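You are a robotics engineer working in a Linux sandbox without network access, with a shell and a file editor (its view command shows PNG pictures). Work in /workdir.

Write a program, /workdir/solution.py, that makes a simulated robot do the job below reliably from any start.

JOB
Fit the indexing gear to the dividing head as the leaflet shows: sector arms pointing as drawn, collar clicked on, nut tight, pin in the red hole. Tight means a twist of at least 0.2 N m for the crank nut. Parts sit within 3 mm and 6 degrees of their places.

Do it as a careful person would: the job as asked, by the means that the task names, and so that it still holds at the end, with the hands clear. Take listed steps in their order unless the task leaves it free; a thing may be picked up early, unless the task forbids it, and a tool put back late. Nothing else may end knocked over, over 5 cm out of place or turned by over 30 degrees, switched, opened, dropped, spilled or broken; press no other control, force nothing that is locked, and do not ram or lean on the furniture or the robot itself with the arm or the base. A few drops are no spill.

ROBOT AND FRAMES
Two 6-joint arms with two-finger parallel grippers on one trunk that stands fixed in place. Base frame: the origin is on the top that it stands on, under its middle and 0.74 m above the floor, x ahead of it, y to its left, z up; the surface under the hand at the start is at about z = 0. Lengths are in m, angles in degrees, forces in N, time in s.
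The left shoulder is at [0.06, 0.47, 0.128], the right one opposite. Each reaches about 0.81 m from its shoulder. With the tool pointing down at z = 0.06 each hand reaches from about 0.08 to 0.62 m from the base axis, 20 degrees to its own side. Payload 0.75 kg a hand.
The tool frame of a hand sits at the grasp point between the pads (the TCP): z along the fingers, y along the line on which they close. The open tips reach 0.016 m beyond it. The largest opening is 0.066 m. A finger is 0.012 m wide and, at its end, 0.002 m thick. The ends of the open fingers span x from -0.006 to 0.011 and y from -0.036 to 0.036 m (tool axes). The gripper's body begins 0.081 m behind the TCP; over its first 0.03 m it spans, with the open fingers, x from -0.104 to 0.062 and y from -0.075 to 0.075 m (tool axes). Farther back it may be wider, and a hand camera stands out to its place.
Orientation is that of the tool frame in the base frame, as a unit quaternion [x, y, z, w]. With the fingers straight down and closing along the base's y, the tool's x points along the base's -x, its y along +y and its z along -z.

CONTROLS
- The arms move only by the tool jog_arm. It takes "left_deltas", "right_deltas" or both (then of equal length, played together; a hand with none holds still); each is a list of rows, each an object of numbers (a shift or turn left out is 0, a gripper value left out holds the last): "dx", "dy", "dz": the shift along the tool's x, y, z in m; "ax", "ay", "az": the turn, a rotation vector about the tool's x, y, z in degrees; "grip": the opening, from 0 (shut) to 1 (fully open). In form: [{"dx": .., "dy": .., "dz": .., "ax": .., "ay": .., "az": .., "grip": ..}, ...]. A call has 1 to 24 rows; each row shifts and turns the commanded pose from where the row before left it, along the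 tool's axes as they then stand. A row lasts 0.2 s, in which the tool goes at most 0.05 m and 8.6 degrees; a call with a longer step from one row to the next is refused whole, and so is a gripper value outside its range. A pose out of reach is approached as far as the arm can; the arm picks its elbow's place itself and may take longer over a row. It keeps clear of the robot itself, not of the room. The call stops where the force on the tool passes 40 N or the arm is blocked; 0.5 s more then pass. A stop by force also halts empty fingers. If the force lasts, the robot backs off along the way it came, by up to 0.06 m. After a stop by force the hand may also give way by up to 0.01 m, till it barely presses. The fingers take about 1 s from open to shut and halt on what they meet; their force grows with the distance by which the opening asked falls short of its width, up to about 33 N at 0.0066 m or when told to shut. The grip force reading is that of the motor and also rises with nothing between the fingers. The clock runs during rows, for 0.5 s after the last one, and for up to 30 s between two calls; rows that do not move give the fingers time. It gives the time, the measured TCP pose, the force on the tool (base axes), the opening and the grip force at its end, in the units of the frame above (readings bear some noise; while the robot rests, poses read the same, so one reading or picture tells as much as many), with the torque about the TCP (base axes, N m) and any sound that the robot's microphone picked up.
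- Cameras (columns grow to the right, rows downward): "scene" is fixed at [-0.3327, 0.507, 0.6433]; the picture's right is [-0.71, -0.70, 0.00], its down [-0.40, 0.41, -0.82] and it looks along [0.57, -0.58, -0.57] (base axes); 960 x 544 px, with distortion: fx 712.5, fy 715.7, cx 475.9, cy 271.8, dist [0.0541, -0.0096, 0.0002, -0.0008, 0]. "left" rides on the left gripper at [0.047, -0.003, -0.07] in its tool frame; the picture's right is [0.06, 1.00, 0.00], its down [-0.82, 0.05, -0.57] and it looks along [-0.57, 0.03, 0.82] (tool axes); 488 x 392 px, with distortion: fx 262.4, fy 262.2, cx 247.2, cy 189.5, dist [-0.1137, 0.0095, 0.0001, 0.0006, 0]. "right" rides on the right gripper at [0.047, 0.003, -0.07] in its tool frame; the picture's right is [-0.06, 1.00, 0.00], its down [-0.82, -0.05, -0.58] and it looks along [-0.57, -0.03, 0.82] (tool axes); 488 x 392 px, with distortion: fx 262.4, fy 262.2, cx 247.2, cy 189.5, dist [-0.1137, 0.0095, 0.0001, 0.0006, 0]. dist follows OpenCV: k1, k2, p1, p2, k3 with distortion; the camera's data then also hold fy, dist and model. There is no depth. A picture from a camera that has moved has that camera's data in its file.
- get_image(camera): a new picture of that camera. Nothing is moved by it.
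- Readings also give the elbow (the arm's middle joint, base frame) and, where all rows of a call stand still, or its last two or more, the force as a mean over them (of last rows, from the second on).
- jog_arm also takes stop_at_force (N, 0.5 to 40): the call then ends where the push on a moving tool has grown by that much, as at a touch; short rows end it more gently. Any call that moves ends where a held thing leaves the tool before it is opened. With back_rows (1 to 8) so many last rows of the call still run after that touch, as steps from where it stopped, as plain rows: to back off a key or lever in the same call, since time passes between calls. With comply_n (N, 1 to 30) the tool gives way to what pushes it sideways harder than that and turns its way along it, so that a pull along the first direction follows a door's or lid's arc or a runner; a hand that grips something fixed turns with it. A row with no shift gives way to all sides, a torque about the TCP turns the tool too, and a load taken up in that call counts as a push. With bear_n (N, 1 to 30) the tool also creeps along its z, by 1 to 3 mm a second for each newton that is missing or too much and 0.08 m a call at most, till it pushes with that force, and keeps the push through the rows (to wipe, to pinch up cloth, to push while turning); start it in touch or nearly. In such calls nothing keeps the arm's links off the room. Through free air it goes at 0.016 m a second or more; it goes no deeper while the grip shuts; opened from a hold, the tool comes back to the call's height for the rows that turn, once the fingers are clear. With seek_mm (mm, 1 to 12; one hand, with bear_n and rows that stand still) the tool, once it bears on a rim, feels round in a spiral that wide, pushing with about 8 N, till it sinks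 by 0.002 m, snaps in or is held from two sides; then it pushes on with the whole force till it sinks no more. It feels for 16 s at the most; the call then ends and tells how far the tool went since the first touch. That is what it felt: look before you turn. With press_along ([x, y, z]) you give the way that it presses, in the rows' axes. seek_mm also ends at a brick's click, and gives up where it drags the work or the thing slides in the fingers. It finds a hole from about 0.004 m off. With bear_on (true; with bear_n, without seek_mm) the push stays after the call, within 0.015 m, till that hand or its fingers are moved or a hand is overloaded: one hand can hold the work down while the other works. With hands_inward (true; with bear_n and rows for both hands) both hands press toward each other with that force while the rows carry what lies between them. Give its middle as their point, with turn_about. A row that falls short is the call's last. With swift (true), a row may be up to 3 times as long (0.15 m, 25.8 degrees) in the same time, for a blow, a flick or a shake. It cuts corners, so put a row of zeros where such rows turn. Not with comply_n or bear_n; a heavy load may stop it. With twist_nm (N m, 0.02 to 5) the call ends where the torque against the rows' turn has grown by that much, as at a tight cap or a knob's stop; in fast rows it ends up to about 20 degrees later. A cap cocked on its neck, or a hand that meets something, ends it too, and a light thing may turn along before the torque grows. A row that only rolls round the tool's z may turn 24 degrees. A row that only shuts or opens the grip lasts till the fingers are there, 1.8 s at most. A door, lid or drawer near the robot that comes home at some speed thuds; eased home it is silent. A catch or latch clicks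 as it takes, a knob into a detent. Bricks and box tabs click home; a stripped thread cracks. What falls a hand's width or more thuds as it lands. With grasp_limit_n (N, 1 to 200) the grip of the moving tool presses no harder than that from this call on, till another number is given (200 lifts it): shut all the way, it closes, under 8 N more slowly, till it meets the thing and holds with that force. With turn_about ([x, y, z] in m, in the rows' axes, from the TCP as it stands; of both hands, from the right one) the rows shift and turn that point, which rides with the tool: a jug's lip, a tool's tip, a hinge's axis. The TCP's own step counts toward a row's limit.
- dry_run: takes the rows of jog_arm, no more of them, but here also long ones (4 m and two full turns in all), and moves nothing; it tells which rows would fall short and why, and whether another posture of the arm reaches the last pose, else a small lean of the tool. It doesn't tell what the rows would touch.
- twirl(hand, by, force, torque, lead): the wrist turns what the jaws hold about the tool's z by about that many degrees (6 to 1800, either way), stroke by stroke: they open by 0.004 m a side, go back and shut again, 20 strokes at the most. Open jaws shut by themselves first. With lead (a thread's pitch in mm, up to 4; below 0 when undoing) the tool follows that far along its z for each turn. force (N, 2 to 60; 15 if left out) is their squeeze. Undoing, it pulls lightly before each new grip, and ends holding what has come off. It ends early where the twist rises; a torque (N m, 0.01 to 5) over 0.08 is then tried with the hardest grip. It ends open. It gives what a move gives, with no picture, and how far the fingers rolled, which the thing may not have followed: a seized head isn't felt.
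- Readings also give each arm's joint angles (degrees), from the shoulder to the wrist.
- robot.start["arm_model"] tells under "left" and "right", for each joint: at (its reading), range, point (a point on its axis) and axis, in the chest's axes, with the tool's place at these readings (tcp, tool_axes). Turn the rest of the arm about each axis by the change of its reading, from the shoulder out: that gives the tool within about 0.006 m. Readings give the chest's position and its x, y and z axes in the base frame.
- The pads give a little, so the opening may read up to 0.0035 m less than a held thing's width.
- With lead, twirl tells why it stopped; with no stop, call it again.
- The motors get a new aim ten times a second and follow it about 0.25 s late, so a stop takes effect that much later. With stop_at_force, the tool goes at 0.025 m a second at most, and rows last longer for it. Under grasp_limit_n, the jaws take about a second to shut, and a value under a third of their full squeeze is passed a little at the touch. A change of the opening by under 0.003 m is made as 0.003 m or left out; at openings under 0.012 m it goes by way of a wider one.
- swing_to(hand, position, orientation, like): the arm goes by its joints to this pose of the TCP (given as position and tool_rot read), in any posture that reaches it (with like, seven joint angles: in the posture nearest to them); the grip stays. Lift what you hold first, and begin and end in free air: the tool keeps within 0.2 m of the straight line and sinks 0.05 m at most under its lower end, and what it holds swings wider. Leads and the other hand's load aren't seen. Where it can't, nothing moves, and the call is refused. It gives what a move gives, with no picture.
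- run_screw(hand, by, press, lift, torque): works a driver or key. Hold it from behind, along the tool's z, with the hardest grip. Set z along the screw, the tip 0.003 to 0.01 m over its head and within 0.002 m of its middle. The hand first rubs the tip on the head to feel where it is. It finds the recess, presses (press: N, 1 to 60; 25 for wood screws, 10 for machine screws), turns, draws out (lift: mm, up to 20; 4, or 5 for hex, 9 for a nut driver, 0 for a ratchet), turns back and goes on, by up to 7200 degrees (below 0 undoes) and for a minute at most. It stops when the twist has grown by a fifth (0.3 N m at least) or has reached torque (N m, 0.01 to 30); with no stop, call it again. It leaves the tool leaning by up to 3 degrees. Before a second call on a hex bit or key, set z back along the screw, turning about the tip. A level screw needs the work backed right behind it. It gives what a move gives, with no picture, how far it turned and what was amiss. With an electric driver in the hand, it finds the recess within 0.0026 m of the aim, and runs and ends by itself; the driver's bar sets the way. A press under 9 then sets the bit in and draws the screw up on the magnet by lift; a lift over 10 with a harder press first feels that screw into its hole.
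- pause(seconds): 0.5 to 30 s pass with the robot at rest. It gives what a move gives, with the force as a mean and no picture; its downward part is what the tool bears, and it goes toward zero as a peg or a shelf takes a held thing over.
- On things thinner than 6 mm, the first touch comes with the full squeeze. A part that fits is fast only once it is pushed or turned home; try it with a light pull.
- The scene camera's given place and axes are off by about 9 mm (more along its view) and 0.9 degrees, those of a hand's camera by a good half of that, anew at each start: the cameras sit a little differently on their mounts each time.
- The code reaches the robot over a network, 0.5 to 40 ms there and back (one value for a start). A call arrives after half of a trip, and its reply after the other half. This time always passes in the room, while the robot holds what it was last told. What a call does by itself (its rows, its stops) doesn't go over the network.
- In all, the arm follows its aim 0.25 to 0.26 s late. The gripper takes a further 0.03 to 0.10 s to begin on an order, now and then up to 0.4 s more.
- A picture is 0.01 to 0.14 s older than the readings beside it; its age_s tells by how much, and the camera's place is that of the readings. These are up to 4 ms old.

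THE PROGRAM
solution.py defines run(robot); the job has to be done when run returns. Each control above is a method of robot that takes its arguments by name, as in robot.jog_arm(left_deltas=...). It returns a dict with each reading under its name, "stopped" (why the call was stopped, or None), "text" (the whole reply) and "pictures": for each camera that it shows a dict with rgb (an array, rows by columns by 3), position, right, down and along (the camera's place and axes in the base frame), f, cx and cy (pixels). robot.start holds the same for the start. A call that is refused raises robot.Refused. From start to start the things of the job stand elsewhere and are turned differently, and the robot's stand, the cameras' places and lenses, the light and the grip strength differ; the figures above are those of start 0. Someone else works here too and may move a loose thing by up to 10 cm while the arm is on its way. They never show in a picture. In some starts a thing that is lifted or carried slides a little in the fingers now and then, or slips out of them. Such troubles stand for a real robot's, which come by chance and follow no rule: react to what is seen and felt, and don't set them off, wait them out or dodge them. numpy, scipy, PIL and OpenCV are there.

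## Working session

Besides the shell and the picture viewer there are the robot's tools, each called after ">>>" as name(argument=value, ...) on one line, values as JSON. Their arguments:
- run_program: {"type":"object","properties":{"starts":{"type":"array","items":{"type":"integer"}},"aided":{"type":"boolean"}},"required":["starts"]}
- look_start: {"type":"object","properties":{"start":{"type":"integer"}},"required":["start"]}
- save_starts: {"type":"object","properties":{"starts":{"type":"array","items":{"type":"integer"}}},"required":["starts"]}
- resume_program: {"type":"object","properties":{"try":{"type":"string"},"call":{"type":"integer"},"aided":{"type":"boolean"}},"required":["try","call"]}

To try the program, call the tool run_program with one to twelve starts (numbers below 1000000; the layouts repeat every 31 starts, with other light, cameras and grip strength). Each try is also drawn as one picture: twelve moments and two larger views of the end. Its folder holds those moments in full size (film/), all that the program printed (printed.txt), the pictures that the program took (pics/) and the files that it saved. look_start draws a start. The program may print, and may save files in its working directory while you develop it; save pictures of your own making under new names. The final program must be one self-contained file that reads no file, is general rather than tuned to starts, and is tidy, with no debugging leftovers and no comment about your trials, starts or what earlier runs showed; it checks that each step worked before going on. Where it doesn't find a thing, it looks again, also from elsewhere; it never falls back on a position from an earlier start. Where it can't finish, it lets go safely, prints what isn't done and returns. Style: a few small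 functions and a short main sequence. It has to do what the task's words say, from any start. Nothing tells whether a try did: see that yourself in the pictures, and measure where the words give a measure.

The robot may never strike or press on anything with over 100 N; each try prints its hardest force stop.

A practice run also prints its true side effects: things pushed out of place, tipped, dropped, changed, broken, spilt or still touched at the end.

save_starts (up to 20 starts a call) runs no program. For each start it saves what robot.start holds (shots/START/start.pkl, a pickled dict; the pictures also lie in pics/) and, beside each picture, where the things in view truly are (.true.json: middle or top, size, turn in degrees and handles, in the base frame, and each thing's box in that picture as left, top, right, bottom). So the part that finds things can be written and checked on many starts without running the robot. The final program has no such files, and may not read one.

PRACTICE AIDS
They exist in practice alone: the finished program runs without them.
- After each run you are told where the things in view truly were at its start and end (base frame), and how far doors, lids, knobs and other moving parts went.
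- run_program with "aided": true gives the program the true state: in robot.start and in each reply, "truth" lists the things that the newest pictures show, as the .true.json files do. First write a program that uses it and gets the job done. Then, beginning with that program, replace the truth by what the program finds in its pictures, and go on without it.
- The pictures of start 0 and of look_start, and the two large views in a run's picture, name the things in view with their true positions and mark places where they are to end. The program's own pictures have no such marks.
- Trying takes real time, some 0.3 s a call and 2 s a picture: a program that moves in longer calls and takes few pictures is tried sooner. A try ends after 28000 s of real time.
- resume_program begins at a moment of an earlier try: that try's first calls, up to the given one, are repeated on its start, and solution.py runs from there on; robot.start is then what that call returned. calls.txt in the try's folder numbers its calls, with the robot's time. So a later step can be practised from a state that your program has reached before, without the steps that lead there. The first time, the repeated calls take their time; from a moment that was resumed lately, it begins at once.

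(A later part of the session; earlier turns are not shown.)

View /workdir/dev/m0.png

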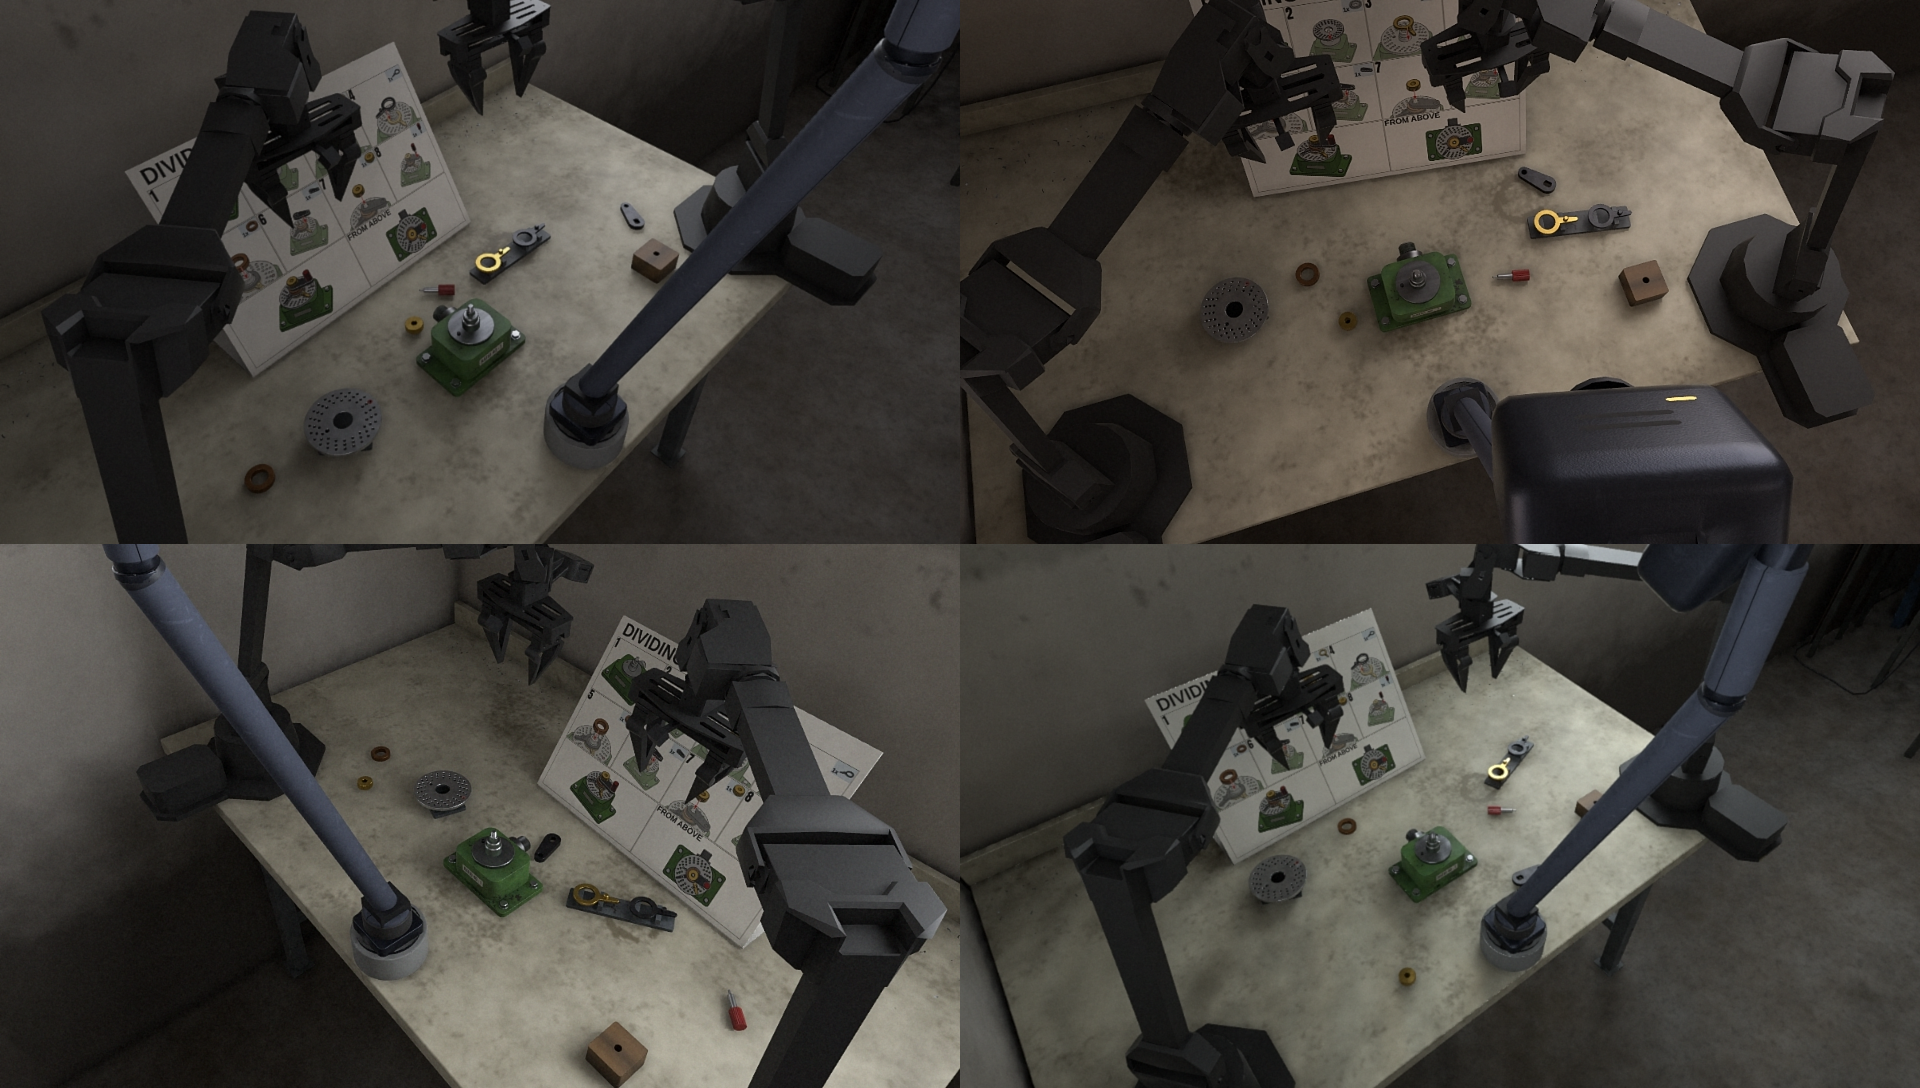

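```bash
cd /workdir && python3 -c "
import pickle,numpy as np,cv2
ims=[pickle.load(open(f'shots/{s}/start.pkl','rb'))['pictures']['scene']['rgb'] for s in [17,21,28,18]]
m=np.vstack([np.hstack(ims[:2]),np.hstack(ims[2:])])
cv2.imwrite(f'dev/m0.png',m[...,::-1])
s=pickle.load(open(f'shots/21/start.pkl','rb'));print(s['text']);print(s['arm_model'])
s=pickle.load(open(f'shots/28/start.pkl','rb'));print(s['text'])
"
```

```text
time_s: 0.0
left_position: [0.3761, 0.3869, 0.2529]
left_tool_rot: [0.0, 1.0, 0.003, -0.005]
left_wrist_force: [0.5, 0.1, 0.8]
left_ft_torque: [0.0, 0.03, 0.0]
left_gripper_width: 0.066
left_finger_force: 0.0
left_joint angles: [14.8, -5.6, 0.0, 91.8, -0.1, 94.5, 14.7]
left_elbow: [0.0892, 0.4619, 0.4318]
right_position: [0.3004, -0.4695, 0.3251]
right_tool_rot: [-0.003, 1.0, 0.0, -0.005]
right_wrist_force: [-0.2, 0.0, 0.3]
right_ft_torque: [0.04, 0.02, -0.04]
right_gripper_width: 0.066
right_finger_force: 0.1
right_joint angles: [0.1, -19.2, 0.0, 91.0, 0.0, 108.8, -0.2]
right_elbow: [0.018, -0.47, 0.4311]
chest position: [-0.0001, -0.0001, 0.1279]
chest axes: [[1.0, 0.0, 0.0], [0.0, 1.0, 0.0], [0.0, 0.0, 1.0]]
{'left': {'at': [14.8, -5.64, 0.0, 91.8, -0.13, 94.5, 14.69], 'range': [[-175.0, 175.0], [-104.0, 70.0], [0.0, 0.0], [2.0, 178.0], [-175.0, 175.0], [-105.0, 126.0], [-175.0, 175.0]], 'point': [[0.06, 0.47, -0.048], [0.06, 0.47, 0.0], [0.06, 0.47, 0.0], [0.0888, 0.4624, 0.3044], [0.2817, 0.4114, 0.3178], [0.3782, 0.3859, 0.3245], [0.3771, 0.3865, 0.2198]], 'axis': [[0.0, 0.0, -1.0], [0.2554, 0.9668, 0.0], [0.0, 0.0, 0.0], [0.2554, 0.9668, 0.0], [-0.9647, 0.2548, -0.0669], [0.2553, 0.9669, 0.0022], [0.0107, -0.0051, 0.9999]], 'slides': [False, False, False, False, False, False, False], 'tcp': [0.3762, 0.387, 0.1248], 'tool_axes': [[-1.0, 0.0008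, 0.0099], [0.0009, 1.0, 0.0051], [-0.0099, 0.0051, -0.9999]]}, 'right': {'at': [0.07, -19.21, 0.0, 90.96, 0.0, 108.84, -0.24], 'range': [[-175.0, 175.0], [-104.0, 70.0], [0.0, 0.0], [2.0, 178.0], [-175.0, 175.0], [-105.0, 126.0], [-175.0, 175.0]], 'point': [[0.06, -0.47, -0.048], [0.06, -0.47, 0.0], [0.06, -0.47, 0.0], [0.0175, -0.4701, 0.3029], [0.2075, -0.4698, 0.3655], [0.3024, -0.4697, 0.3969], [0.3013, -0.4697, 0.2921]], 'axis': [[0.0, 0.0, 1.0], [-0.0012, 1.0, 0.0], [0.0, 0.0, 0.0], [-0.0012, 1.0, 0.0], [0.9497, 0.0012, 0.3131], [-0.0013, 1.0, 0.0001], [-0.0104, 0.0, -0.9999]], 'slides': [False, False, False, False, False, False, False], 'tcp': [0.3004, -0.4697, 0.1971], 'tool_axes': [[-0.9999, -0.0047, 0.0096], [-0.0046, 1.0, 0.0001], [-0.0096, 0.0, -1.0]]}}
time_s: 0.0
left_position: [0.3361, 0.3756, 0.2536]
left_tool_rot: [0.001, 1.0, 0.001, -0.003]
left_wrist_force: [-0.5, 0.5, -0.5]
left_ft_torque: [0.02, -0.02, -0.01]
left_gripper_width: 0.0659
left_finger_force: 0.0
left_joint angles: [18.8, -12.4, 0.0, 98.6, 0.1, 94.2, 18.7]
left_elbow: [0.054, 0.472, 0.434]
right_position: [0.3, -0.4701, 0.3259]
right_tool_rot: [-0.002, 1.0, -0.001, -0.003]
right_wrist_force: [-0.4, 1.0, 0.7]
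right_ft_torque: [-0.03, 0.04, 0.02]
right_gripper_width: 0.0659
right_finger_force: 0.1
right_joint angles: [0.1, -19.3, 0.0, 90.9, -0.1, 108.9, -0.2]
right_elbow: [0.0169, -0.47, 0.4312]
chest position: [-0.0001, -0.0, 0.1279]
chest axes: [[1.0, 0.0, 0.0], [0.0, 1.0, 0.0], [0.0, 0.0, 1.0]]
```

View /workdir/dev/m0.png

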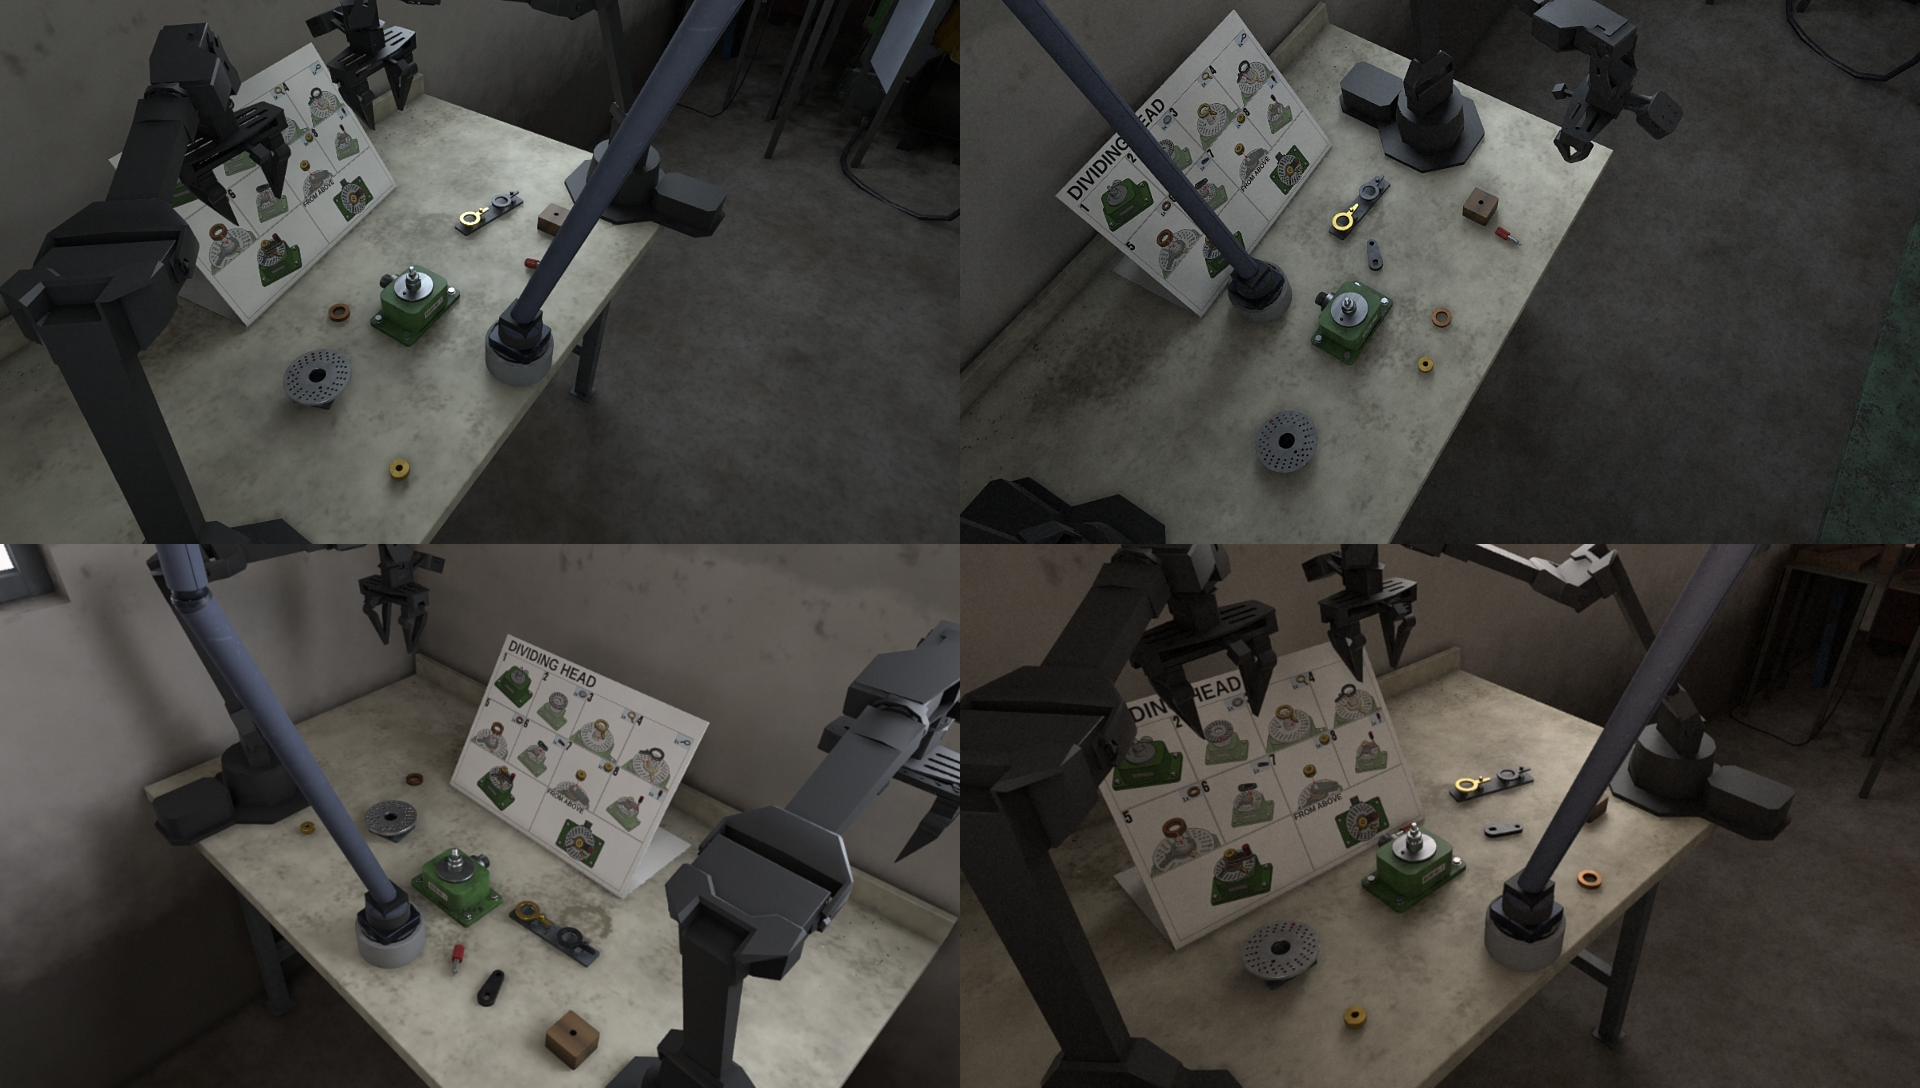

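>>> look_start(start=21)

```text
time_s: 0.0
left_position: [0.3761, 0.3869, 0.2529]
left_tool_rot: [0.0, 1.0, 0.003, -0.005]
left_wrist_force: [0.5, 0.1, 0.8]
left_ft_torque: [0.0, 0.03, 0.0]
left_gripper_width: 0.066
left_finger_force: 0.0
left_joint angles: [14.8, -5.6, 0.0, 91.8, -0.1, 94.5, 14.7]
left_elbow: [0.0892, 0.4619, 0.4318]
right_position: [0.3004, -0.4695, 0.3251]
right_tool_rot: [-0.003, 1.0, 0.0, -0.005]
right_wrist_force: [-0.2, 0.0, 0.3]
right_ft_torque: [0.04, 0.02, -0.04]
right_gripper_width: 0.066
right_finger_force: 0.1
right_joint angles: [0.1, -19.2, 0.0, 91.0, 0.0, 108.8, -0.2]
right_elbow: [0.018, -0.47, 0.4311]
chest position: [-0.0001, -0.0001, 0.1279]
chest axes: [[1.0, 0.0, 0.0], [0.0, 1.0, 0.0], [0.0, 0.0, 1.0]]
pictures: runs/003_start21/pics/000_scene.png, runs/003_start21/pics/000_right.png, runs/003_start21/pics/000_left.png
```

```bash
cd /workdir && cat > solution.py <<'E'
import numpy as np, pickle
from scipy.spatial.transform import Rotation as Rot
DOWN=np.diag([-1.,1,-1])
def Rz(d): return Rot.from_euler('z',d,degrees=True).as_matrix()
def Ry(d): return Rot.from_euler('y',d,degrees=True).as_matrix()
class Arm:
    def __init__(s,robot,h):
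        s.r=robot;s.h=h;s.upd(robot.start);s.cp=s.p.copy();s.cR=s.R.copy()
    def upd(s,o):
        s.o=o;s.p=np.array(o[s.h+'_position']);s.R=Rot.from_quat(o[s.h+'_tool_rot']).as_matrix()
    def go(s,p,R,**kw):
        p=np.array(p,float)
        rv=Rot.from_matrix(s.cR.T@R).as_rotvec()
        n=int(max(np.linalg.norm(p-s.cp)/0.04,np.degrees(np.linalg.norm(rv))/8))+1
        rows=[];Rc=s.cR
        for i in range(n):
            d=Rc.T@(p-s.cp)/n;a=np.degrees(rv)/n
            rows.append(dict(dx=d[0],dy=d[1],dz=d[2],ax=a[0],ay=a[1],az=a[2]));Rc=Rc@Rot.from_rotvec(rv/n).as_matrix()
        o=s.r.jog_arm(**{s.h+'_deltas':rows},**kw);s.upd(o);s.cp=p;s.cR=R
        print(s.h,'go',p,'err mm',np.round((s.p-p)*1e3,1),'rot',np.round(np.degrees(Rot.from_matrix(s.R@R.T).as_rotvec()),2),o['stopped'],o[s.h+'_wrist_force'],o[s.h+'_joint angles'],list(o['pictures']))
        return o
def run(robot):
    L=Arm(robot,'left');R=Arm(robot,'right')
    print(robot.start.get('truth'))
    o=L.go([0.3,0.35,0.25],DOWN);print(o['text']);print(o.keys())
    def look(A,pt,dist,tilt,yaw=0):
        Rm=Rz(yaw)@Ry(-tilt)@DOWN
        c=np.array(pt)-dist*(Rm@np.array([-0.57,0,0.82]))
        A.go(c-Rm@np.array([0.047,0,-0.07]),Rm)
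        o=robot.get_image(camera=A.h)
        return o
    o=look(R,[0.52,0.043,0.133],0.27,19);print(o['text']);print(o.keys());print(o.get('truth'))
    for z,x in [(0.185,0.56),(0.115,0.51)]:
        for y in [-0.105,-0.005,0.09,0.19][::1 if z>0.15 else -1]:
            look(R,[x,y,z],0.14,19)
    look(R,[0.457,0.14,0.045],0.14,10)
    look(R,[0.457,-0.055,0.045],0.14,10)
    R.go([0.3,0,0.2],DOWN)
    look(R,[0.18,0,0.06],0.17,-10)
    look(R,[0.18,0,0.08],0.14,0,60)
    look(R,[0.18,0,0.08],0.13,30,90)
    R.go([0.3,-0.15,0.15],DOWN)
    look(R,[0.323,-0.137,0.02],0.12,0,0)
    look(R,[0.301,-0.214,0.02],0.12,0,0)
    look(R,[0.345,0.005,0.0],0.12,0,0)
    look(L,[0.275,0.201,0.027],0.13,0,0)
    look(L,[0.175,0.25,0.0],0.12,0,0)
    look(L,[0.175,0.25,0.0],0.2,0,-90)
    look(L,[0.08,0.123,0.0],0.125,0,-90)
    robot.get_image(camera='scene')
E
```

```text
(no output)
```

>>> run_program(starts=[0], aided=true)

```text
start 0: the program ran to its end; ended at 37 s after 46 calls; force stops 0; side effects: none; picture: runs/004_start0/film.png
truly, at the start (base frame, m): index plate middle [0.275, 0.201, 0.027], turned -17.0 degrees; gold sector arm middle [0.323, -0.137, 0.022], turned -106.0 degrees; black sector arm middle [0.301, -0.214, 0.022], turned -106.0 degrees; index crank middle [0.345, 0.005, 0.004], turned 87.0 degrees; index pin middle [0.107, -0.005, 0.008], turned -148.0 degrees; spring collar middle [0.175, 0.25, 0.004], turned 20.0 degrees; crank nut middle [0.08, 0.123, 0.007], turned -113.0 degrees; arm rest middle [0.313, -0.172, 0.008], turned -106.0 degrees; disc rest middle [0.275, 0.201, 0.012], turned -52.0 degrees; leaflet middle [0.522, 0.043, 0.133], turned -88.0 degrees; pin block middle [0.11, -0.3, 0.015], turned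 -90.0 degrees
truly, at the end (base frame, m): index plate middle [0.275, 0.201, 0.027], turned -17.0 degrees; gold sector arm middle [0.323, -0.137, 0.022], turned -106.0 degrees; black sector arm middle [0.301, -0.214, 0.022], turned -106.0 degrees; index crank middle [0.345, 0.005, 0.004], turned 87.0 degrees; index pin middle [0.107, -0.005, 0.008], turned -148.0 degrees; spring collar middle [0.175, 0.25, 0.004], turned 20.0 degrees; crank nut middle [0.08, 0.123, 0.007], turned -113.0 degrees; arm rest middle [0.313, -0.172, 0.008], turned -106.0 degrees; pin block middle [0.11, -0.3, 0.015], turned -90.0 degrees; disc rest middle [0.275, 0.201, 0.012], turned -52.0 degrees; leaflet middle [0.522, 0.043, 0.133], turned -88.0 degrees
 go [ 0.46440154 -0.005       0.1466806 ] err mm [ -30.2 -293.3  -14.9] rot [-0.34 10.98 -0.06] None [13.7, 8.1, 2.2] [26.5, 7.9, 0.0, 99.0, -4.2, 66.2, 28.0] []
right go [ 0.46440154 -0.105       0.1466806 ] err mm [ -30.5 -292.2  -15.3] rot [ 0.23 11.09  0.04] None [14.1, 4.1, 1.5] [11.7, 2.0, 0.0, 106.8, -1.5, 63.5, 12.3] []
right go [0.41691887 0.14       0.08342373] err mm [ -37.8 -297.2    5. ] rot [0.23 9.08 0.02] None [-10.1, -10.5, -2.3] [44.6, 20.6, 0.0, 88.9, -0.5, 69.8, 44.7] []
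right go [ 0.41691887 -0.055       0.08342373] err mm [ -40.5 -292.2   -3.5] rot [ 0.   10.92  0.  ] None [12.8, 5.4, -1.3] [21.1, 3.8, 0.0, 114.9, 0.4, 62.2, 20.8] []
right go [0.3 0.  0.2] err mm [ -18.3 -297.1   13.2] rot [-0.23 10.44 -0.11] None [1.9, 1.0, -7.0] [34.0, -8.9, 0.0, 103.5, 5.6, 94.3, 34.0] []
right go [0.14290928 0.         0.1370107 ] err mm [ -26.8 -296.4   47. ] rot [-0.44  9.11  0.27] None [7.9, 6.9, 3.8] [55.2, -27.0, 0.0, 126.5, 15.4, 92.0, 54.0] []
right go [ 0.1636     -0.02840563  0.1248    ] err mm [ -31.4 -294.7   41.9] rot [-0.17  9.7  -0.03] None [3.4, 9.5, 5.6] [54.3, -33.2, 0.0, 132.4, 7.8, 86.8, -6.6] []
right go [ 0.18       -0.04176929  0.09814653] err mm [ -33.9 -295.7   42.6] rot [ 0.03  9.35 -0.1 ] None [6.7, 4.5, 2.8] [15.9, -45.7, 0.0, 149.0, 32.0, 78.6, -78.7] []
right go [ 0.3  -0.15  0.15] err mm [ -28.7 -294.8   18.9] rot [0.92 9.17 0.57] None [-8.0, 0.8, -5.4] [5.2, -20.4, 0.0, 122.7, 1.7, 86.8, 4.3] []
right go [ 0.3016 -0.137   0.0484] err mm [ -44.1 -296.    24.3] rot [0.8  9.06 0.11] None [0.5, -1.5, 6.6] [8.5, -15.1, 0.0, 138.0, 2.3, 65.9, 7.3] []
right go [ 0.2796 -0.214   0.0484] err mm [ -43.  -292.4   21.3] rot [1.03 9.76 0.23] None [12.1, -1.2, -5.0] [-10.9, -18.0, 0.0, 141.4, -0.9, 66.4, -10.7] []
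right go [0.3236 0.005  0.0284] err mm [ -50.  -299.2   20.5] rot [0.34 9.64 0.11] None [-7.7, -6.6, 2.3] [35.3, 0.8, 0.0, 126.4, 6.6, 60.7, 31.5] []
left go [0.2479 0.201  0.0636] err mm [1.1 0.3 7.9] rot [-0.8  -0.46  0.23] None [0.7, 1.0, 5.1] [54.8, 1.7, 0.0, 119.4, 0.2, 58.1, 54.8] []
left go [0.1536 0.25   0.0284] err mm [ 2.1 -2.6 -1.1] rot [0.46 0.   0.23] None [4.9, -10.5, -4.3] [66.8, -6.4, 0.0, 139.7, -0.1, 47.1, 67.1] []
left go [0.175 0.317 0.094] err mm [ 0.5 -0.8 -0.6] rot [-0.08 -0.24 -0.  ] None [4.3, -8.1, -4.9] [53.2, -26.1, 0.0, 141.9, -0.2, 64.1, -36.7] []
left go [0.08    0.14725 0.0325 ] err mm [1.2 3.4 4.7] rot [ 0.   -0.65 -0.  ] None [-0.6, 9.7, 1.4] [86.7, 4.7, 0.0, 123.4, -0.9, 51.8, -2.8] []
```

```bash
cd /workdir && ls runs/004_start0 runs/004_start0/*/ && head -c 9000 runs/004_start0/printed.txt; cat runs/004_start0/calls.txt | cut -c1-200 | head -20
```

```text
runs/004_start0:
calls.txt
film
film.png
pics
printed.txt
solution.py

runs/004_start0/film/:
00_0s.png
01_6s.png
02_6s.png
03_11s.png
04_17s.png
05_22s.png
06_22s.png
07_28s.png
08_35s.png
09_37s.png
10_37s.png
11_37s.png

runs/004_start0/pics/:
000_left.json
000_left.png
000_right.json
000_right.png
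000_scene.json
000_scene.png
003_right.json
003_right.png
005_right.json
005_right.png
008_right.json
008_right.png
010_right.json
010_right.png
012_right.json
012_right.png
014_right.json
014_right.png
016_right.json
016_right.png
019_right.json
019_right.png
021_right.json
021_right.png
023_right.json
023_right.png
025_right.json
025_right.png
029_right.json
029_right.png
031_right.json
031_right.png
034_right.json
034_right.png
037_right.json
037_right.png
040_right.json
040_right.png
042_right.json
042_right.png
044_left.json
044_left.png
046_left.json
046_left.png
049_left.json
049_left.png
051_left.json
051_left.png
052_scene.json
052_scene.png
[{'name': 'index plate', 'centre': [0.275, 0.201, 0.027], 'size': [0.093, 0.093, 0.005], 'yaw': -17.0, 'tilt': 0, 'foot_top_z': [0.024, 0.029]}, {'name': 'gold sector arm', 'centre': [0.323, -0.137, 0.022], 'size': [0.065, 0.038, 0.011], 'yaw': -106.0, 'tilt': 0, 'foot_top_z': [0.016, 0.027]}, {'name': 'black sector arm', 'centre': [0.301, -0.214, 0.022], 'size': [0.065, 0.038, 0.011], 'yaw': -106.0, 'tilt': 0, 'foot_top_z': [0.016, 0.027]}, {'name': 'index crank', 'centre': [0.345, 0.005, 0.004], 'size': [0.062, 0.026, 0.008], 'yaw': 87.0, 'tilt': 0, 'foot_top_z': [0.0, 0.008]}, {'name': 'index pin', 'centre': [0.107, -0.005, 0.008], 'size': [0.015, 0.015, 0.053], 'yaw': -148.0, 'tilt': 90, 'foot_top_z': [0.0, 0.015]}, {'name': 'spring collar', 'centre': [0.175, 0.25, 0.004], 'size': [0.034, 0.034, 0.008], 'yaw': 20.0, 'tilt': 0, 'foot_top_z': [0.0, 0.008]}, {'name': 'crank nut', 'centre': [0.08, 0.123, 0.007], 'size': [0.026, 0.026, 0.014], 'yaw': -113.0, 'tilt': 0, 'foot_top_z': [0.0, 0.014]}, {'name': 'arm rest', 'centre': [0.313, -0.172, 0.008], 'size': [0.15, 0.034, 0.016], 'yaw': -106.0, 'tilt': 0, 'foot_top_z': [0.0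, 0.016]}, {'name': 'disc rest', 'centre': [0.275, 0.201, 0.012], 'size': [0.066, 0.056, 0.024], 'yaw': -52.0, 'tilt': 0, 'foot_top_z': [0.0, 0.024]}, {'name': 'leaflet', 'centre': [0.522, 0.043, 0.133], 'size': [0.42, 0.193, 0.265], 'yaw': -88.0, 'tilt': 0, 'foot_top_z': [0.0, 0.265]}, {'name': 'pin block', 'centre': [0.11, -0.3, 0.015], 'size': [0.05, 0.05, 0.03], 'yaw': -90.0, 'tilt': 0, 'foot_top_z': [0.0, 0.03]}]
left go [0.3  0.35 0.25] err mm [ 2.7 -1.7 -4. ] rot [0.23 0.8  0.  ] None [10.6, -5.4, 6.5] [26.5, -16.0, 0.0, 103.5, 0.2, 93.3, 26.4] []
time_s: 1.6
left_position: [0.3027, 0.3483, 0.246]
left_tool_rot: [0.0, 1.0, 0.002, -0.007]
left_wrist_force: [10.6, -5.4, 6.5]
left_ft_torque: [0.29, 0.3, 0.01]
left_gripper_width: 0.0659
left_finger_force: 0.2
left_joint angles: [26.5, -16.0, 0.0, 103.5, 0.2, 93.3, 26.4]
left_elbow: [0.0368, 0.481, 0.4329]
right_position: [0.3419, -0.0961, 0.2515]
right_tool_rot: [0.0, 1.0, -0.005, -0.003]
right_wrist_force: [3.0, 2.8, 2.9]
right_ft_torque: [-0.2, 0.29, 0.03]
right_gripper_width: 0.0659
right_finger_force: 0.1
right_joint angles: [53.0, 24.9, 0.0, 50.3, -0.1, 105.4, 52.9]
right_elbow: [0.169, -0.326, 0.3749]
left joints allow a turn about the tool's z of: [200.0, -150.0]
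chest position: [0.0002, -0.0002, 0.1279]
chest axes: [[1.0, 0.0, 0.0], [0.0, 1.0, 0.0], [0.0, 0.0, 1.0]]
dict_keys(['stopped', 'text', 'time_s', 'left_position', 'left_tool_rot', 'left_wrist_force', 'left_ft_torque', 'left_gripper_width', 'left_finger_force', 'left_joint angles', 'left_elbow', 'right_position', 'right_tool_rot', 'right_wrist_force', 'right_ft_torque', 'right_gripper_width', 'right_finger_force', 'right_joint angles', 'right_elbow', "left joints allow a turn about the tool's z of", 'chest position', 'chest axes', 'truth', 'pictures'])
right go [0.36963305 0.043      0.24134828] err mm [-13.6 -71.5  11. ] rot [ 0.25  9.48 -0.08] None [-4.1, -7.8, -2.1] [59.1, 45.1, 0.0, 14.5, -8.8, 115.1, 55.1] []
taken
dict_keys(['stopped', 'text', 'taken', 'truth', 'pictures'])
[{'name': 'index plate', 'centre': [0.275, 0.201, 0.027], 'size': [0.093, 0.093, 0.005], 'yaw': -17.0, 'tilt': 0, 'foot_top_z': [0.024, 0.029]}, {'name': 'gold sector arm', 'centre': [0.323, -0.137, 0.022], 'size': [0.065, 0.038, 0.011], 'yaw': -106.0, 'tilt': 0, 'foot_top_z': [0.016, 0.027]}, {'name': 'black sector arm', 'centre': [0.301, -0.214, 0.022], 'size': [0.065, 0.038, 0.011], 'yaw': -106.0, 'tilt': 0, 'foot_top_z': [0.016, 0.027]}, {'name': 'index crank', 'centre': [0.345, 0.005, 0.004], 'size': [0.062, 0.026, 0.008], 'yaw': 87.0, 'tilt': 0, 'foot_top_z': [0.0, 0.008]}, {'name': 'index pin', 'centre': [0.107, -0.005, 0.008], 'size': [0.015, 0.015, 0.053], 'yaw': -148.0, 'tilt': 90, 'foot_top_z': [0.0, 0.015]}, {'name': 'spring collar', 'centre': [0.175, 0.25, 0.004], 'size': [0.034, 0.034, 0.008], 'yaw': 20.0, 'tilt': 0, 'foot_top_z': [0.0, 0.008]}, {'name': 'crank nut', 'centre': [0.08, 0.123, 0.007], 'size': [0.026, 0.026, 0.014], 'yaw': -113.0, 'tilt': 0, 'foot_top_z': [0.0, 0.014]},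 {'name': 'leaflet', 'centre': [0.522, 0.043, 0.133], 'size': [0.42, 0.193, 0.265], 'yaw': -88.0, 'tilt': 0, 'foot_top_z': [0.0, 0.265]}, {'name': 'disc rest', 'centre': [0.275, 0.201, 0.012], 'size': [0.066, 0.056, 0.024], 'yaw': -52.0, 'tilt': 0, 'foot_top_z': [0.0, 0.024]}, {'name': 'arm rest', 'centre': [0.313, -0.172, 0.008], 'size': [0.15, 0.034, 0.016], 'yaw': -106.0, 'tilt': 0, 'foot_top_z': [0.0, 0.016]}, {'name': 'pin block', 'centre': [0.11, -0.3, 0.015], 'size': [0.05, 0.05, 0.03], 'yaw': -90.0, 'tilt': 0, 'foot_top_z': [0.0, 0.03]}]
right go [ 0.51440154 -0.105       0.2166806 ] err mm [-20.5 -66.4 -26.9] rot [-0.66 10.85 -0.23] None [15.7, 12.8, 5.9] [36.6, 31.4, 0.0, 52.1, -5.4, 90.4, 36.3] []
right go [ 0.51440154 -0.005       0.2166806 ] err mm [ -19.1 -102.2  -13.6] rot [0.34 9.6  0.06] None [-7.2, -6.4, -1.9] [41.9, 50.5, 0.0, 14.4, -6.2, 107.8, 39.6] []
right go [0.51440154 0.09       0.2166806 ] err mm [ -20.2 -196.3  -13.7] rot [ 0.25  9.71 -0.08] None [-4.8, -5.1, 0.0] [42.0, 51.1, 0.0, 13.2, -6.3, 108.5, 39.7] []
right go [0.51440154 0.19       0.2166806 ] err mm [ -20.8 -295.9  -13.8] rot [ 0.25  9.71 -0.08] None [-2.7, -4.2, 1.4] [42.1, 51.2, 0.0, 12.9, -6.3, 108.6, 39.7] []
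right go [0.46440154 0.19       0.1466806 ] err mm [ -29.6 -295.9  -22.1] rot [-1.24 11.2  -0.21] None [16.0, 17.0, 2.7] [46.7, 31.7, 0.0, 64.0, -6.6, 80.0, 47.6] []
right go [0.46440154 0.09       0.1466806 ] err mm [ -30.9 -295.2  -16.9] rot [-0.79 10.85 -0.13] None [14.2, 10.5, 1.2] [37.8, 17.1, 0.0, 86.3, -5.9, 70.8, 39.4] []
right go [ 0.46440154 -0.005       0.1466806 ] err mm [ -30.2 -293.3  -14.9] rot [-0.34 10.98 -0.06] None [13.7, 8.1, 2.2] [26.5, 7.9, 0.0, 99.0, -4.2, 66.2, 28.0] []
right go [ 0.46440154 -0.105       0.1466806 ] err mm [ -30.5 -292.2  -15.3] rot [ 0.23 11.09  0.04] None [14.1, 4.1, 1.5] [11.7, 2.0, 0.0, 106.8, -1.5, 63.5, 12.3] []
right go [0.41691887 0.14       0.08342373] err mm [ -37.8 -297.2    5. ] rot [0.23 9.08 0.02] None [-10.1, -10.5, -2.3] [44.6, 20.6, 0.0, 88.9, -0.5, 69.8, 44.7] []
right go [ 0.41691887 -0.055       0.08342373] err mm [ -40.5 -292.2   -3.5] rot [ 0.   10.92  0.  ] None [12.8, 5.4, -1.3] [21.1, 3.8, 0.0, 114.9, 0.4, 62.2, 20.8] []
right go [0.3 0.  0.2] err mm [ -18.3 -297.1   13.2] rot [-0.23 10.44 -0.11] None [1.9, 1.0, -7.0] [34.0, -8.9, 0.0, 103.5, 5.6, 94.3, 34.0] []
right go [0.14290928 0.         0.1370107 ] err mm [ -26.8 -296.4   47. ] rot [-0.44  9.11  0.27] None [7.9, 6.9, 3.8] [55.2, -27.0, 0.0, 126.5, 15.4, 92.0, 54.0] []
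right go [ 0.1636     -0.02840563  0.1248    ] err mm [ -31.4 -294.7   41.9] rot [-0.17  9.7  -0.03] None [3.4, 9.5, 5.6] [54.3, -33.2, 0.0, 132.4, 7.8, 86.8, -6.6] []
right go [ 0.18       -0.04176929  0.09814653] err mm [ -33.9 -295.7   42.6] rot [ 0.03  9.35 -0.1 ] None [6.7, 4.5, 2.8] [15.9, -45.7, 0.0, 149.0, 32.0, 78.6, -78.7] []
right go [ 0.3  -0.15  0.15] err mm [ -28.7 -294.8   18.9] rot [0.92 9.17 0.57] None [-8.0, 0.8, -5.4] [5.2, -20.4, 0.0, 122.7, 1.7, 86.8, 4.3] []
right go [ 0.3016 -0.137   0.0484] err mm [ -44.1 -296.    24.3] rot [0.8  9.06 0.11] None [0.5, -1.5, 6.6] [8.5, -15.1, 0.0, 138.0, 2.3, 65.9, 7.3] []
right go [ 0.2796 -0.214   0.0484] err mm [ -43.  -292.4   21.3] rot [1.03 9.76 0.23] None [12.1, -1.2, -5.0] [-10.9, -18.0, 0.0, 141.4, -0.9, 66.4, -10.7] []
right go [0.3236 0.005  0.0284] err mm [ -50.  -299.2   20.5] rot [0.34 9.64 0.11] None [-7.7, -6.6, 2.3] [35.3, 0.8, 0.0, 126.4, 6.6, 60.7, 31.5] []
left go [0.2479 0.201  0.0636] err mm [1.1 0.3 7.9] rot [-0.8  -0.46  0.23] None [0.7, 1.0, 5.1] [54.8, 1.7, 0.0, 119.4, 0.2, 58.1, 54.8] []
left go [0.1536 0.25   0.0284] err mm [ 2.1 -2.6 -1.1] rot [0.46 0.   0.23] None [4.9, -10.5, -4.3] [66.8, -6.4, 0.0, 139.7, -0.1, 47.1, 67.1] []
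left go [0.175 0.317 0.094] err mm [ 0.5 -0.8 -0.6] rot [-0.08 -0.24 -0.  ] None [4.3, -8.1, -4.9] [53.2, -26.1, 0.0, 141.9, -0.2, 64.1, -36.7] []
left go [0.08    0.14725 0.0325 ] err mm [1.2 3.4 4.7] rot [ 0.   -0.65 -0.  ] None [-0.6, 9.7, 1.4] [86.7, 4.7, 0.0, 123.4, -0.9, 51.8, -2.8] []
1 1.6 s jog_arm
2 2.8 s jog_arm
3 2.8 s get_image
4 4.5 s jog_arm
5 4.5 s get_image
6 5.8 s jog_arm
7 5.8 s get_image
8 6.5 s jog_arm
9 6.5 s get_image
10 7.3 s jog_arm
11 7.3 s get_image
12 8.5 s jog_arm
13 8.6 s get_image
14 9.7 s jog_arm
15 9.7 s get_image
16 10.8 s jog_arm
17 10.8 s get_image
18 12.0 s jog_arm
19 12.0 s get_image
20 14.0 s jog_arm
```

View /workdir/runs/004_start0/film.png

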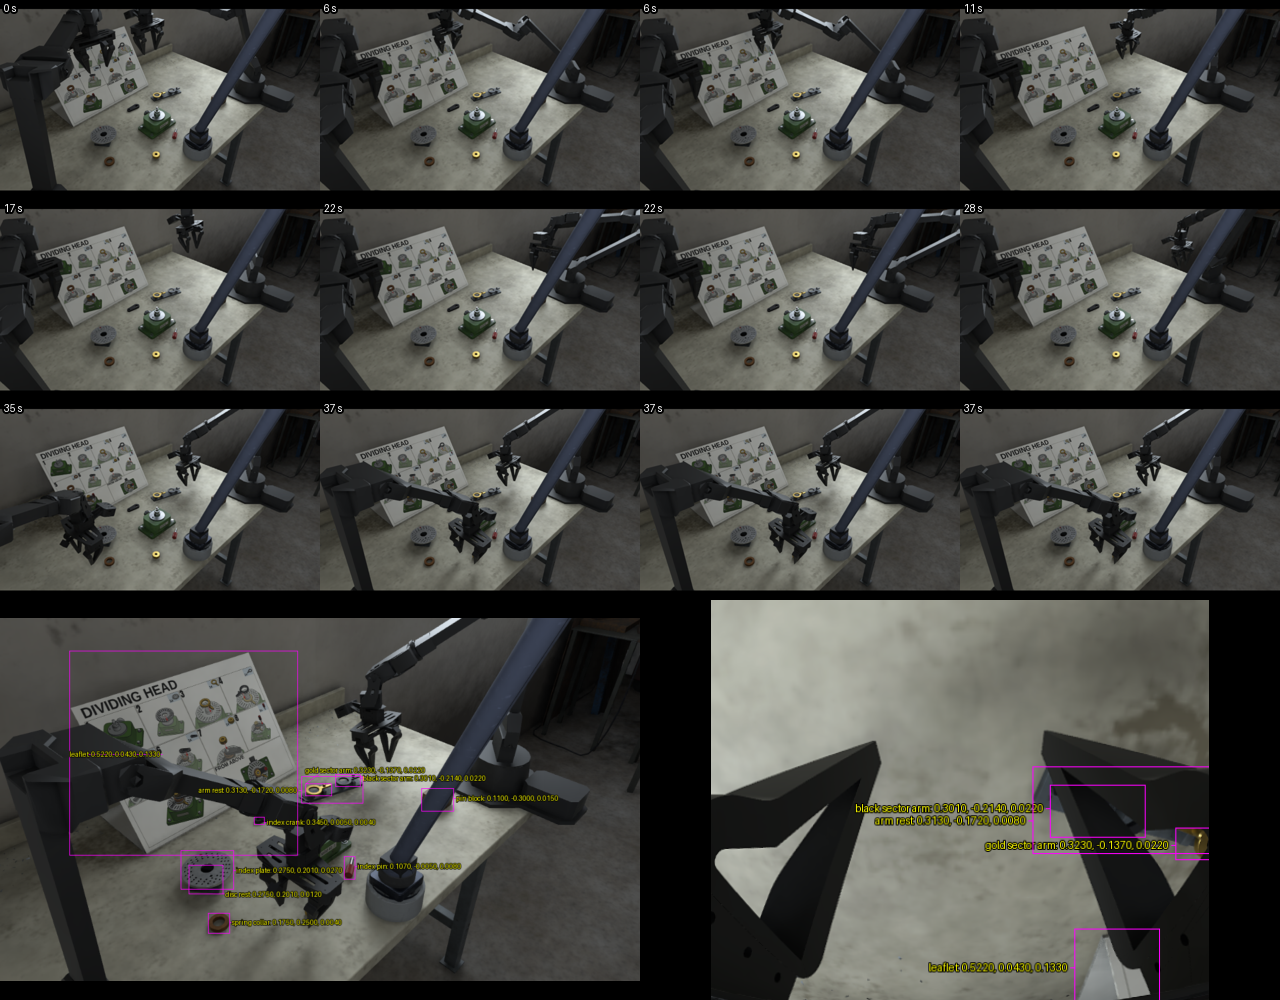

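```bash
cd /workdir && cat > dev/kin.py <<'E'
import numpy as np, pickle
from scipy.spatial.transform import Rotation as Rot
for st in [0,21]:
  s=pickle.load(open(f'shots/{st}/start.pkl','rb'))
  for h in ['left','right']:
    m=s['arm_model'][h]
    P=np.array(m['point']);A=np.array(m['axis']);at=np.array(m['at'])
    # bring to zero config
    tcp=np.array(m['tcp']);T=np.array(m['tool_axes']).T
    q=np.array([0,0,0,0,0,0,0.])
    for i in range(6,-1,-1):
        if i==2: continue
        R=Rot.from_rotvec(A[i]/np.linalg.norm(A[i])*np.radians(q[i]-at[i])).as_matrix()
        tcp=P[i]+R@(tcp-P[i]);T=R@T
        for j in range(i+1,7):
            P[j]=P[i]+R@(P[j]-P[i]);A[j]=R@A[j]
    print(h);print(np.round(np.hstack([P,A]),4));print(np.round(tcp,4));print(np.round(T,3))
    print(np.linalg.norm(P[3]-P[1]),np.linalg.norm(P[5]-P[3]),np.linalg.norm(tcp-P[5]), np.degrees(np.arctan2((P[3]-P[1])[0],(P[3]-P[1])[2])),np.degrees(np.arctan2((P[5]-P[3])[0],(P[5]-P[3])[2])))
E
python3 dev/kin.py
```

```text
left
[[ 6.000e-02  4.700e-01 -4.800e-02  0.000e+00  0.000e+00 -1.000e+00]
 [ 6.000e-02  4.700e-01  0.000e+00  0.000e+00  1.000e+00  0.000e+00]
 [ 6.000e-02  4.700e-01  0.000e+00  0.000e+00  0.000e+00  0.000e+00]
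 [ 1.195e-01  4.700e-01  3.000e-01  0.000e+00  1.000e+00  0.000e+00]
 [ 1.195e-01  4.700e-01  5.000e-01  1.000e-04 -0.000e+00 -1.000e+00]
 [ 1.195e-01  4.700e-01  6.000e-01  0.000e+00  1.000e+00 -0.000e+00]
 [ 1.196e-01  4.700e-01  7.047e-01  1.000e-04 -0.000e+00 -1.000e+00]]
[0.1194 0.47   0.7997]
[[ 1.     0.001 -0.001]
 [-0.001  1.     0.   ]
 [ 0.001 -0.     1.   ]]
0.3058448953309505 0.300024682317972 0.1997114683204103 11.22598852436411 -0.003158914218086411
right
[[ 6.000e-02 -4.700e-01 -4.800e-02  0.000e+00  0.000e+00  1.000e+00]
 [ 6.000e-02 -4.700e-01  0.000e+00 -1.000e-04  1.000e+00  0.000e+00]
 [ 6.000e-02 -4.700e-01  0.000e+00  0.000e+00  0.000e+00  0.000e+00]
 [ 1.196e-01 -4.700e-01  3.000e-01 -1.000e-04  1.000e+00  0.000e+00]
 [ 1.195e-01 -4.700e-01  5.000e-01 -0.000e+00 -0.000e+00  1.000e+00]
 [ 1.196e-01 -4.700e-01  6.000e-01  0.000e+00  1.000e+00 -1.000e-04]
 [ 1.196e-01 -4.700e-01  7.047e-01 -1.000e-04  1.000e-04  1.000e+00]]
[ 0.1195 -0.4699  0.7997]
[[ 1.    -0.001 -0.001]
 [ 0.001  1.     0.   ]
 [ 0.001 -0.     1.   ]]
0.30585488389103743 0.3000052999512403 0.19971374367314046 11.232317488791482 -0.0038196847164869148
left
[[ 6.000e-02  4.700e-01 -4.800e-02  0.000e+00  0.000e+00 -1.000e+00]
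 [ 6.000e-02  4.700e-01 -0.000e+00 -0.000e+00  1.000e+00  0.000e+00]
 [ 6.000e-02  4.700e-01 -0.000e+00  0.000e+00  0.000e+00  0.000e+00]
 [ 1.196e-01  4.700e-01  3.000e-01 -0.000e+00  1.000e+00 -0.000e+00]
 [ 1.196e-01  4.700e-01  5.000e-01 -1.000e-04 -0.000e+00 -1.000e+00]
 [ 1.195e-01  4.700e-01  6.000e-01  0.000e+00  1.000e+00  0.000e+00]
 [ 1.196e-01  4.700e-01  7.047e-01 -1.000e-04  0.000e+00 -1.000e+00]]
[0.1195 0.47   0.7997]
[[ 1.     0.001 -0.001]
 [-0.001  1.    -0.   ]
 [ 0.001  0.     1.   ]]
0.30585382129376765 0.30001436632175976 0.1997130342172371 11.22866845729615 -0.001515639355415457
right
[[ 6.000e-02 -4.700e-01 -4.800e-02  0.000e+00  0.000e+00  1.000e+00]
 [ 6.000e-02 -4.700e-01  0.000e+00  0.000e+00  1.000e+00  0.000e+00]
 [ 6.000e-02 -4.700e-01  0.000e+00  0.000e+00  0.000e+00  0.000e+00]
 [ 1.195e-01 -4.701e-01  3.000e-01  0.000e+00  1.000e+00 -0.000e+00]
 [ 1.196e-01 -4.700e-01  5.001e-01  1.000e-04  1.000e-04  1.000e+00]
 [ 1.195e-01 -4.700e-01  6.000e-01 -1.000e-04  1.000e+00 -1.000e-04]
 [ 1.195e-01 -4.700e-01  7.048e-01  1.000e-04 -0.000e+00  1.000e+00]]
[ 0.1194 -0.47    0.7998]
[[ 1.    -0.001 -0.001]
 [ 0.001  1.    -0.   ]
 [ 0.001 -0.     1.   ]]
0.30586707897385756 0.3000069499194976 0.19981000975930976 11.22293457458599 -0.009790104347829894
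```

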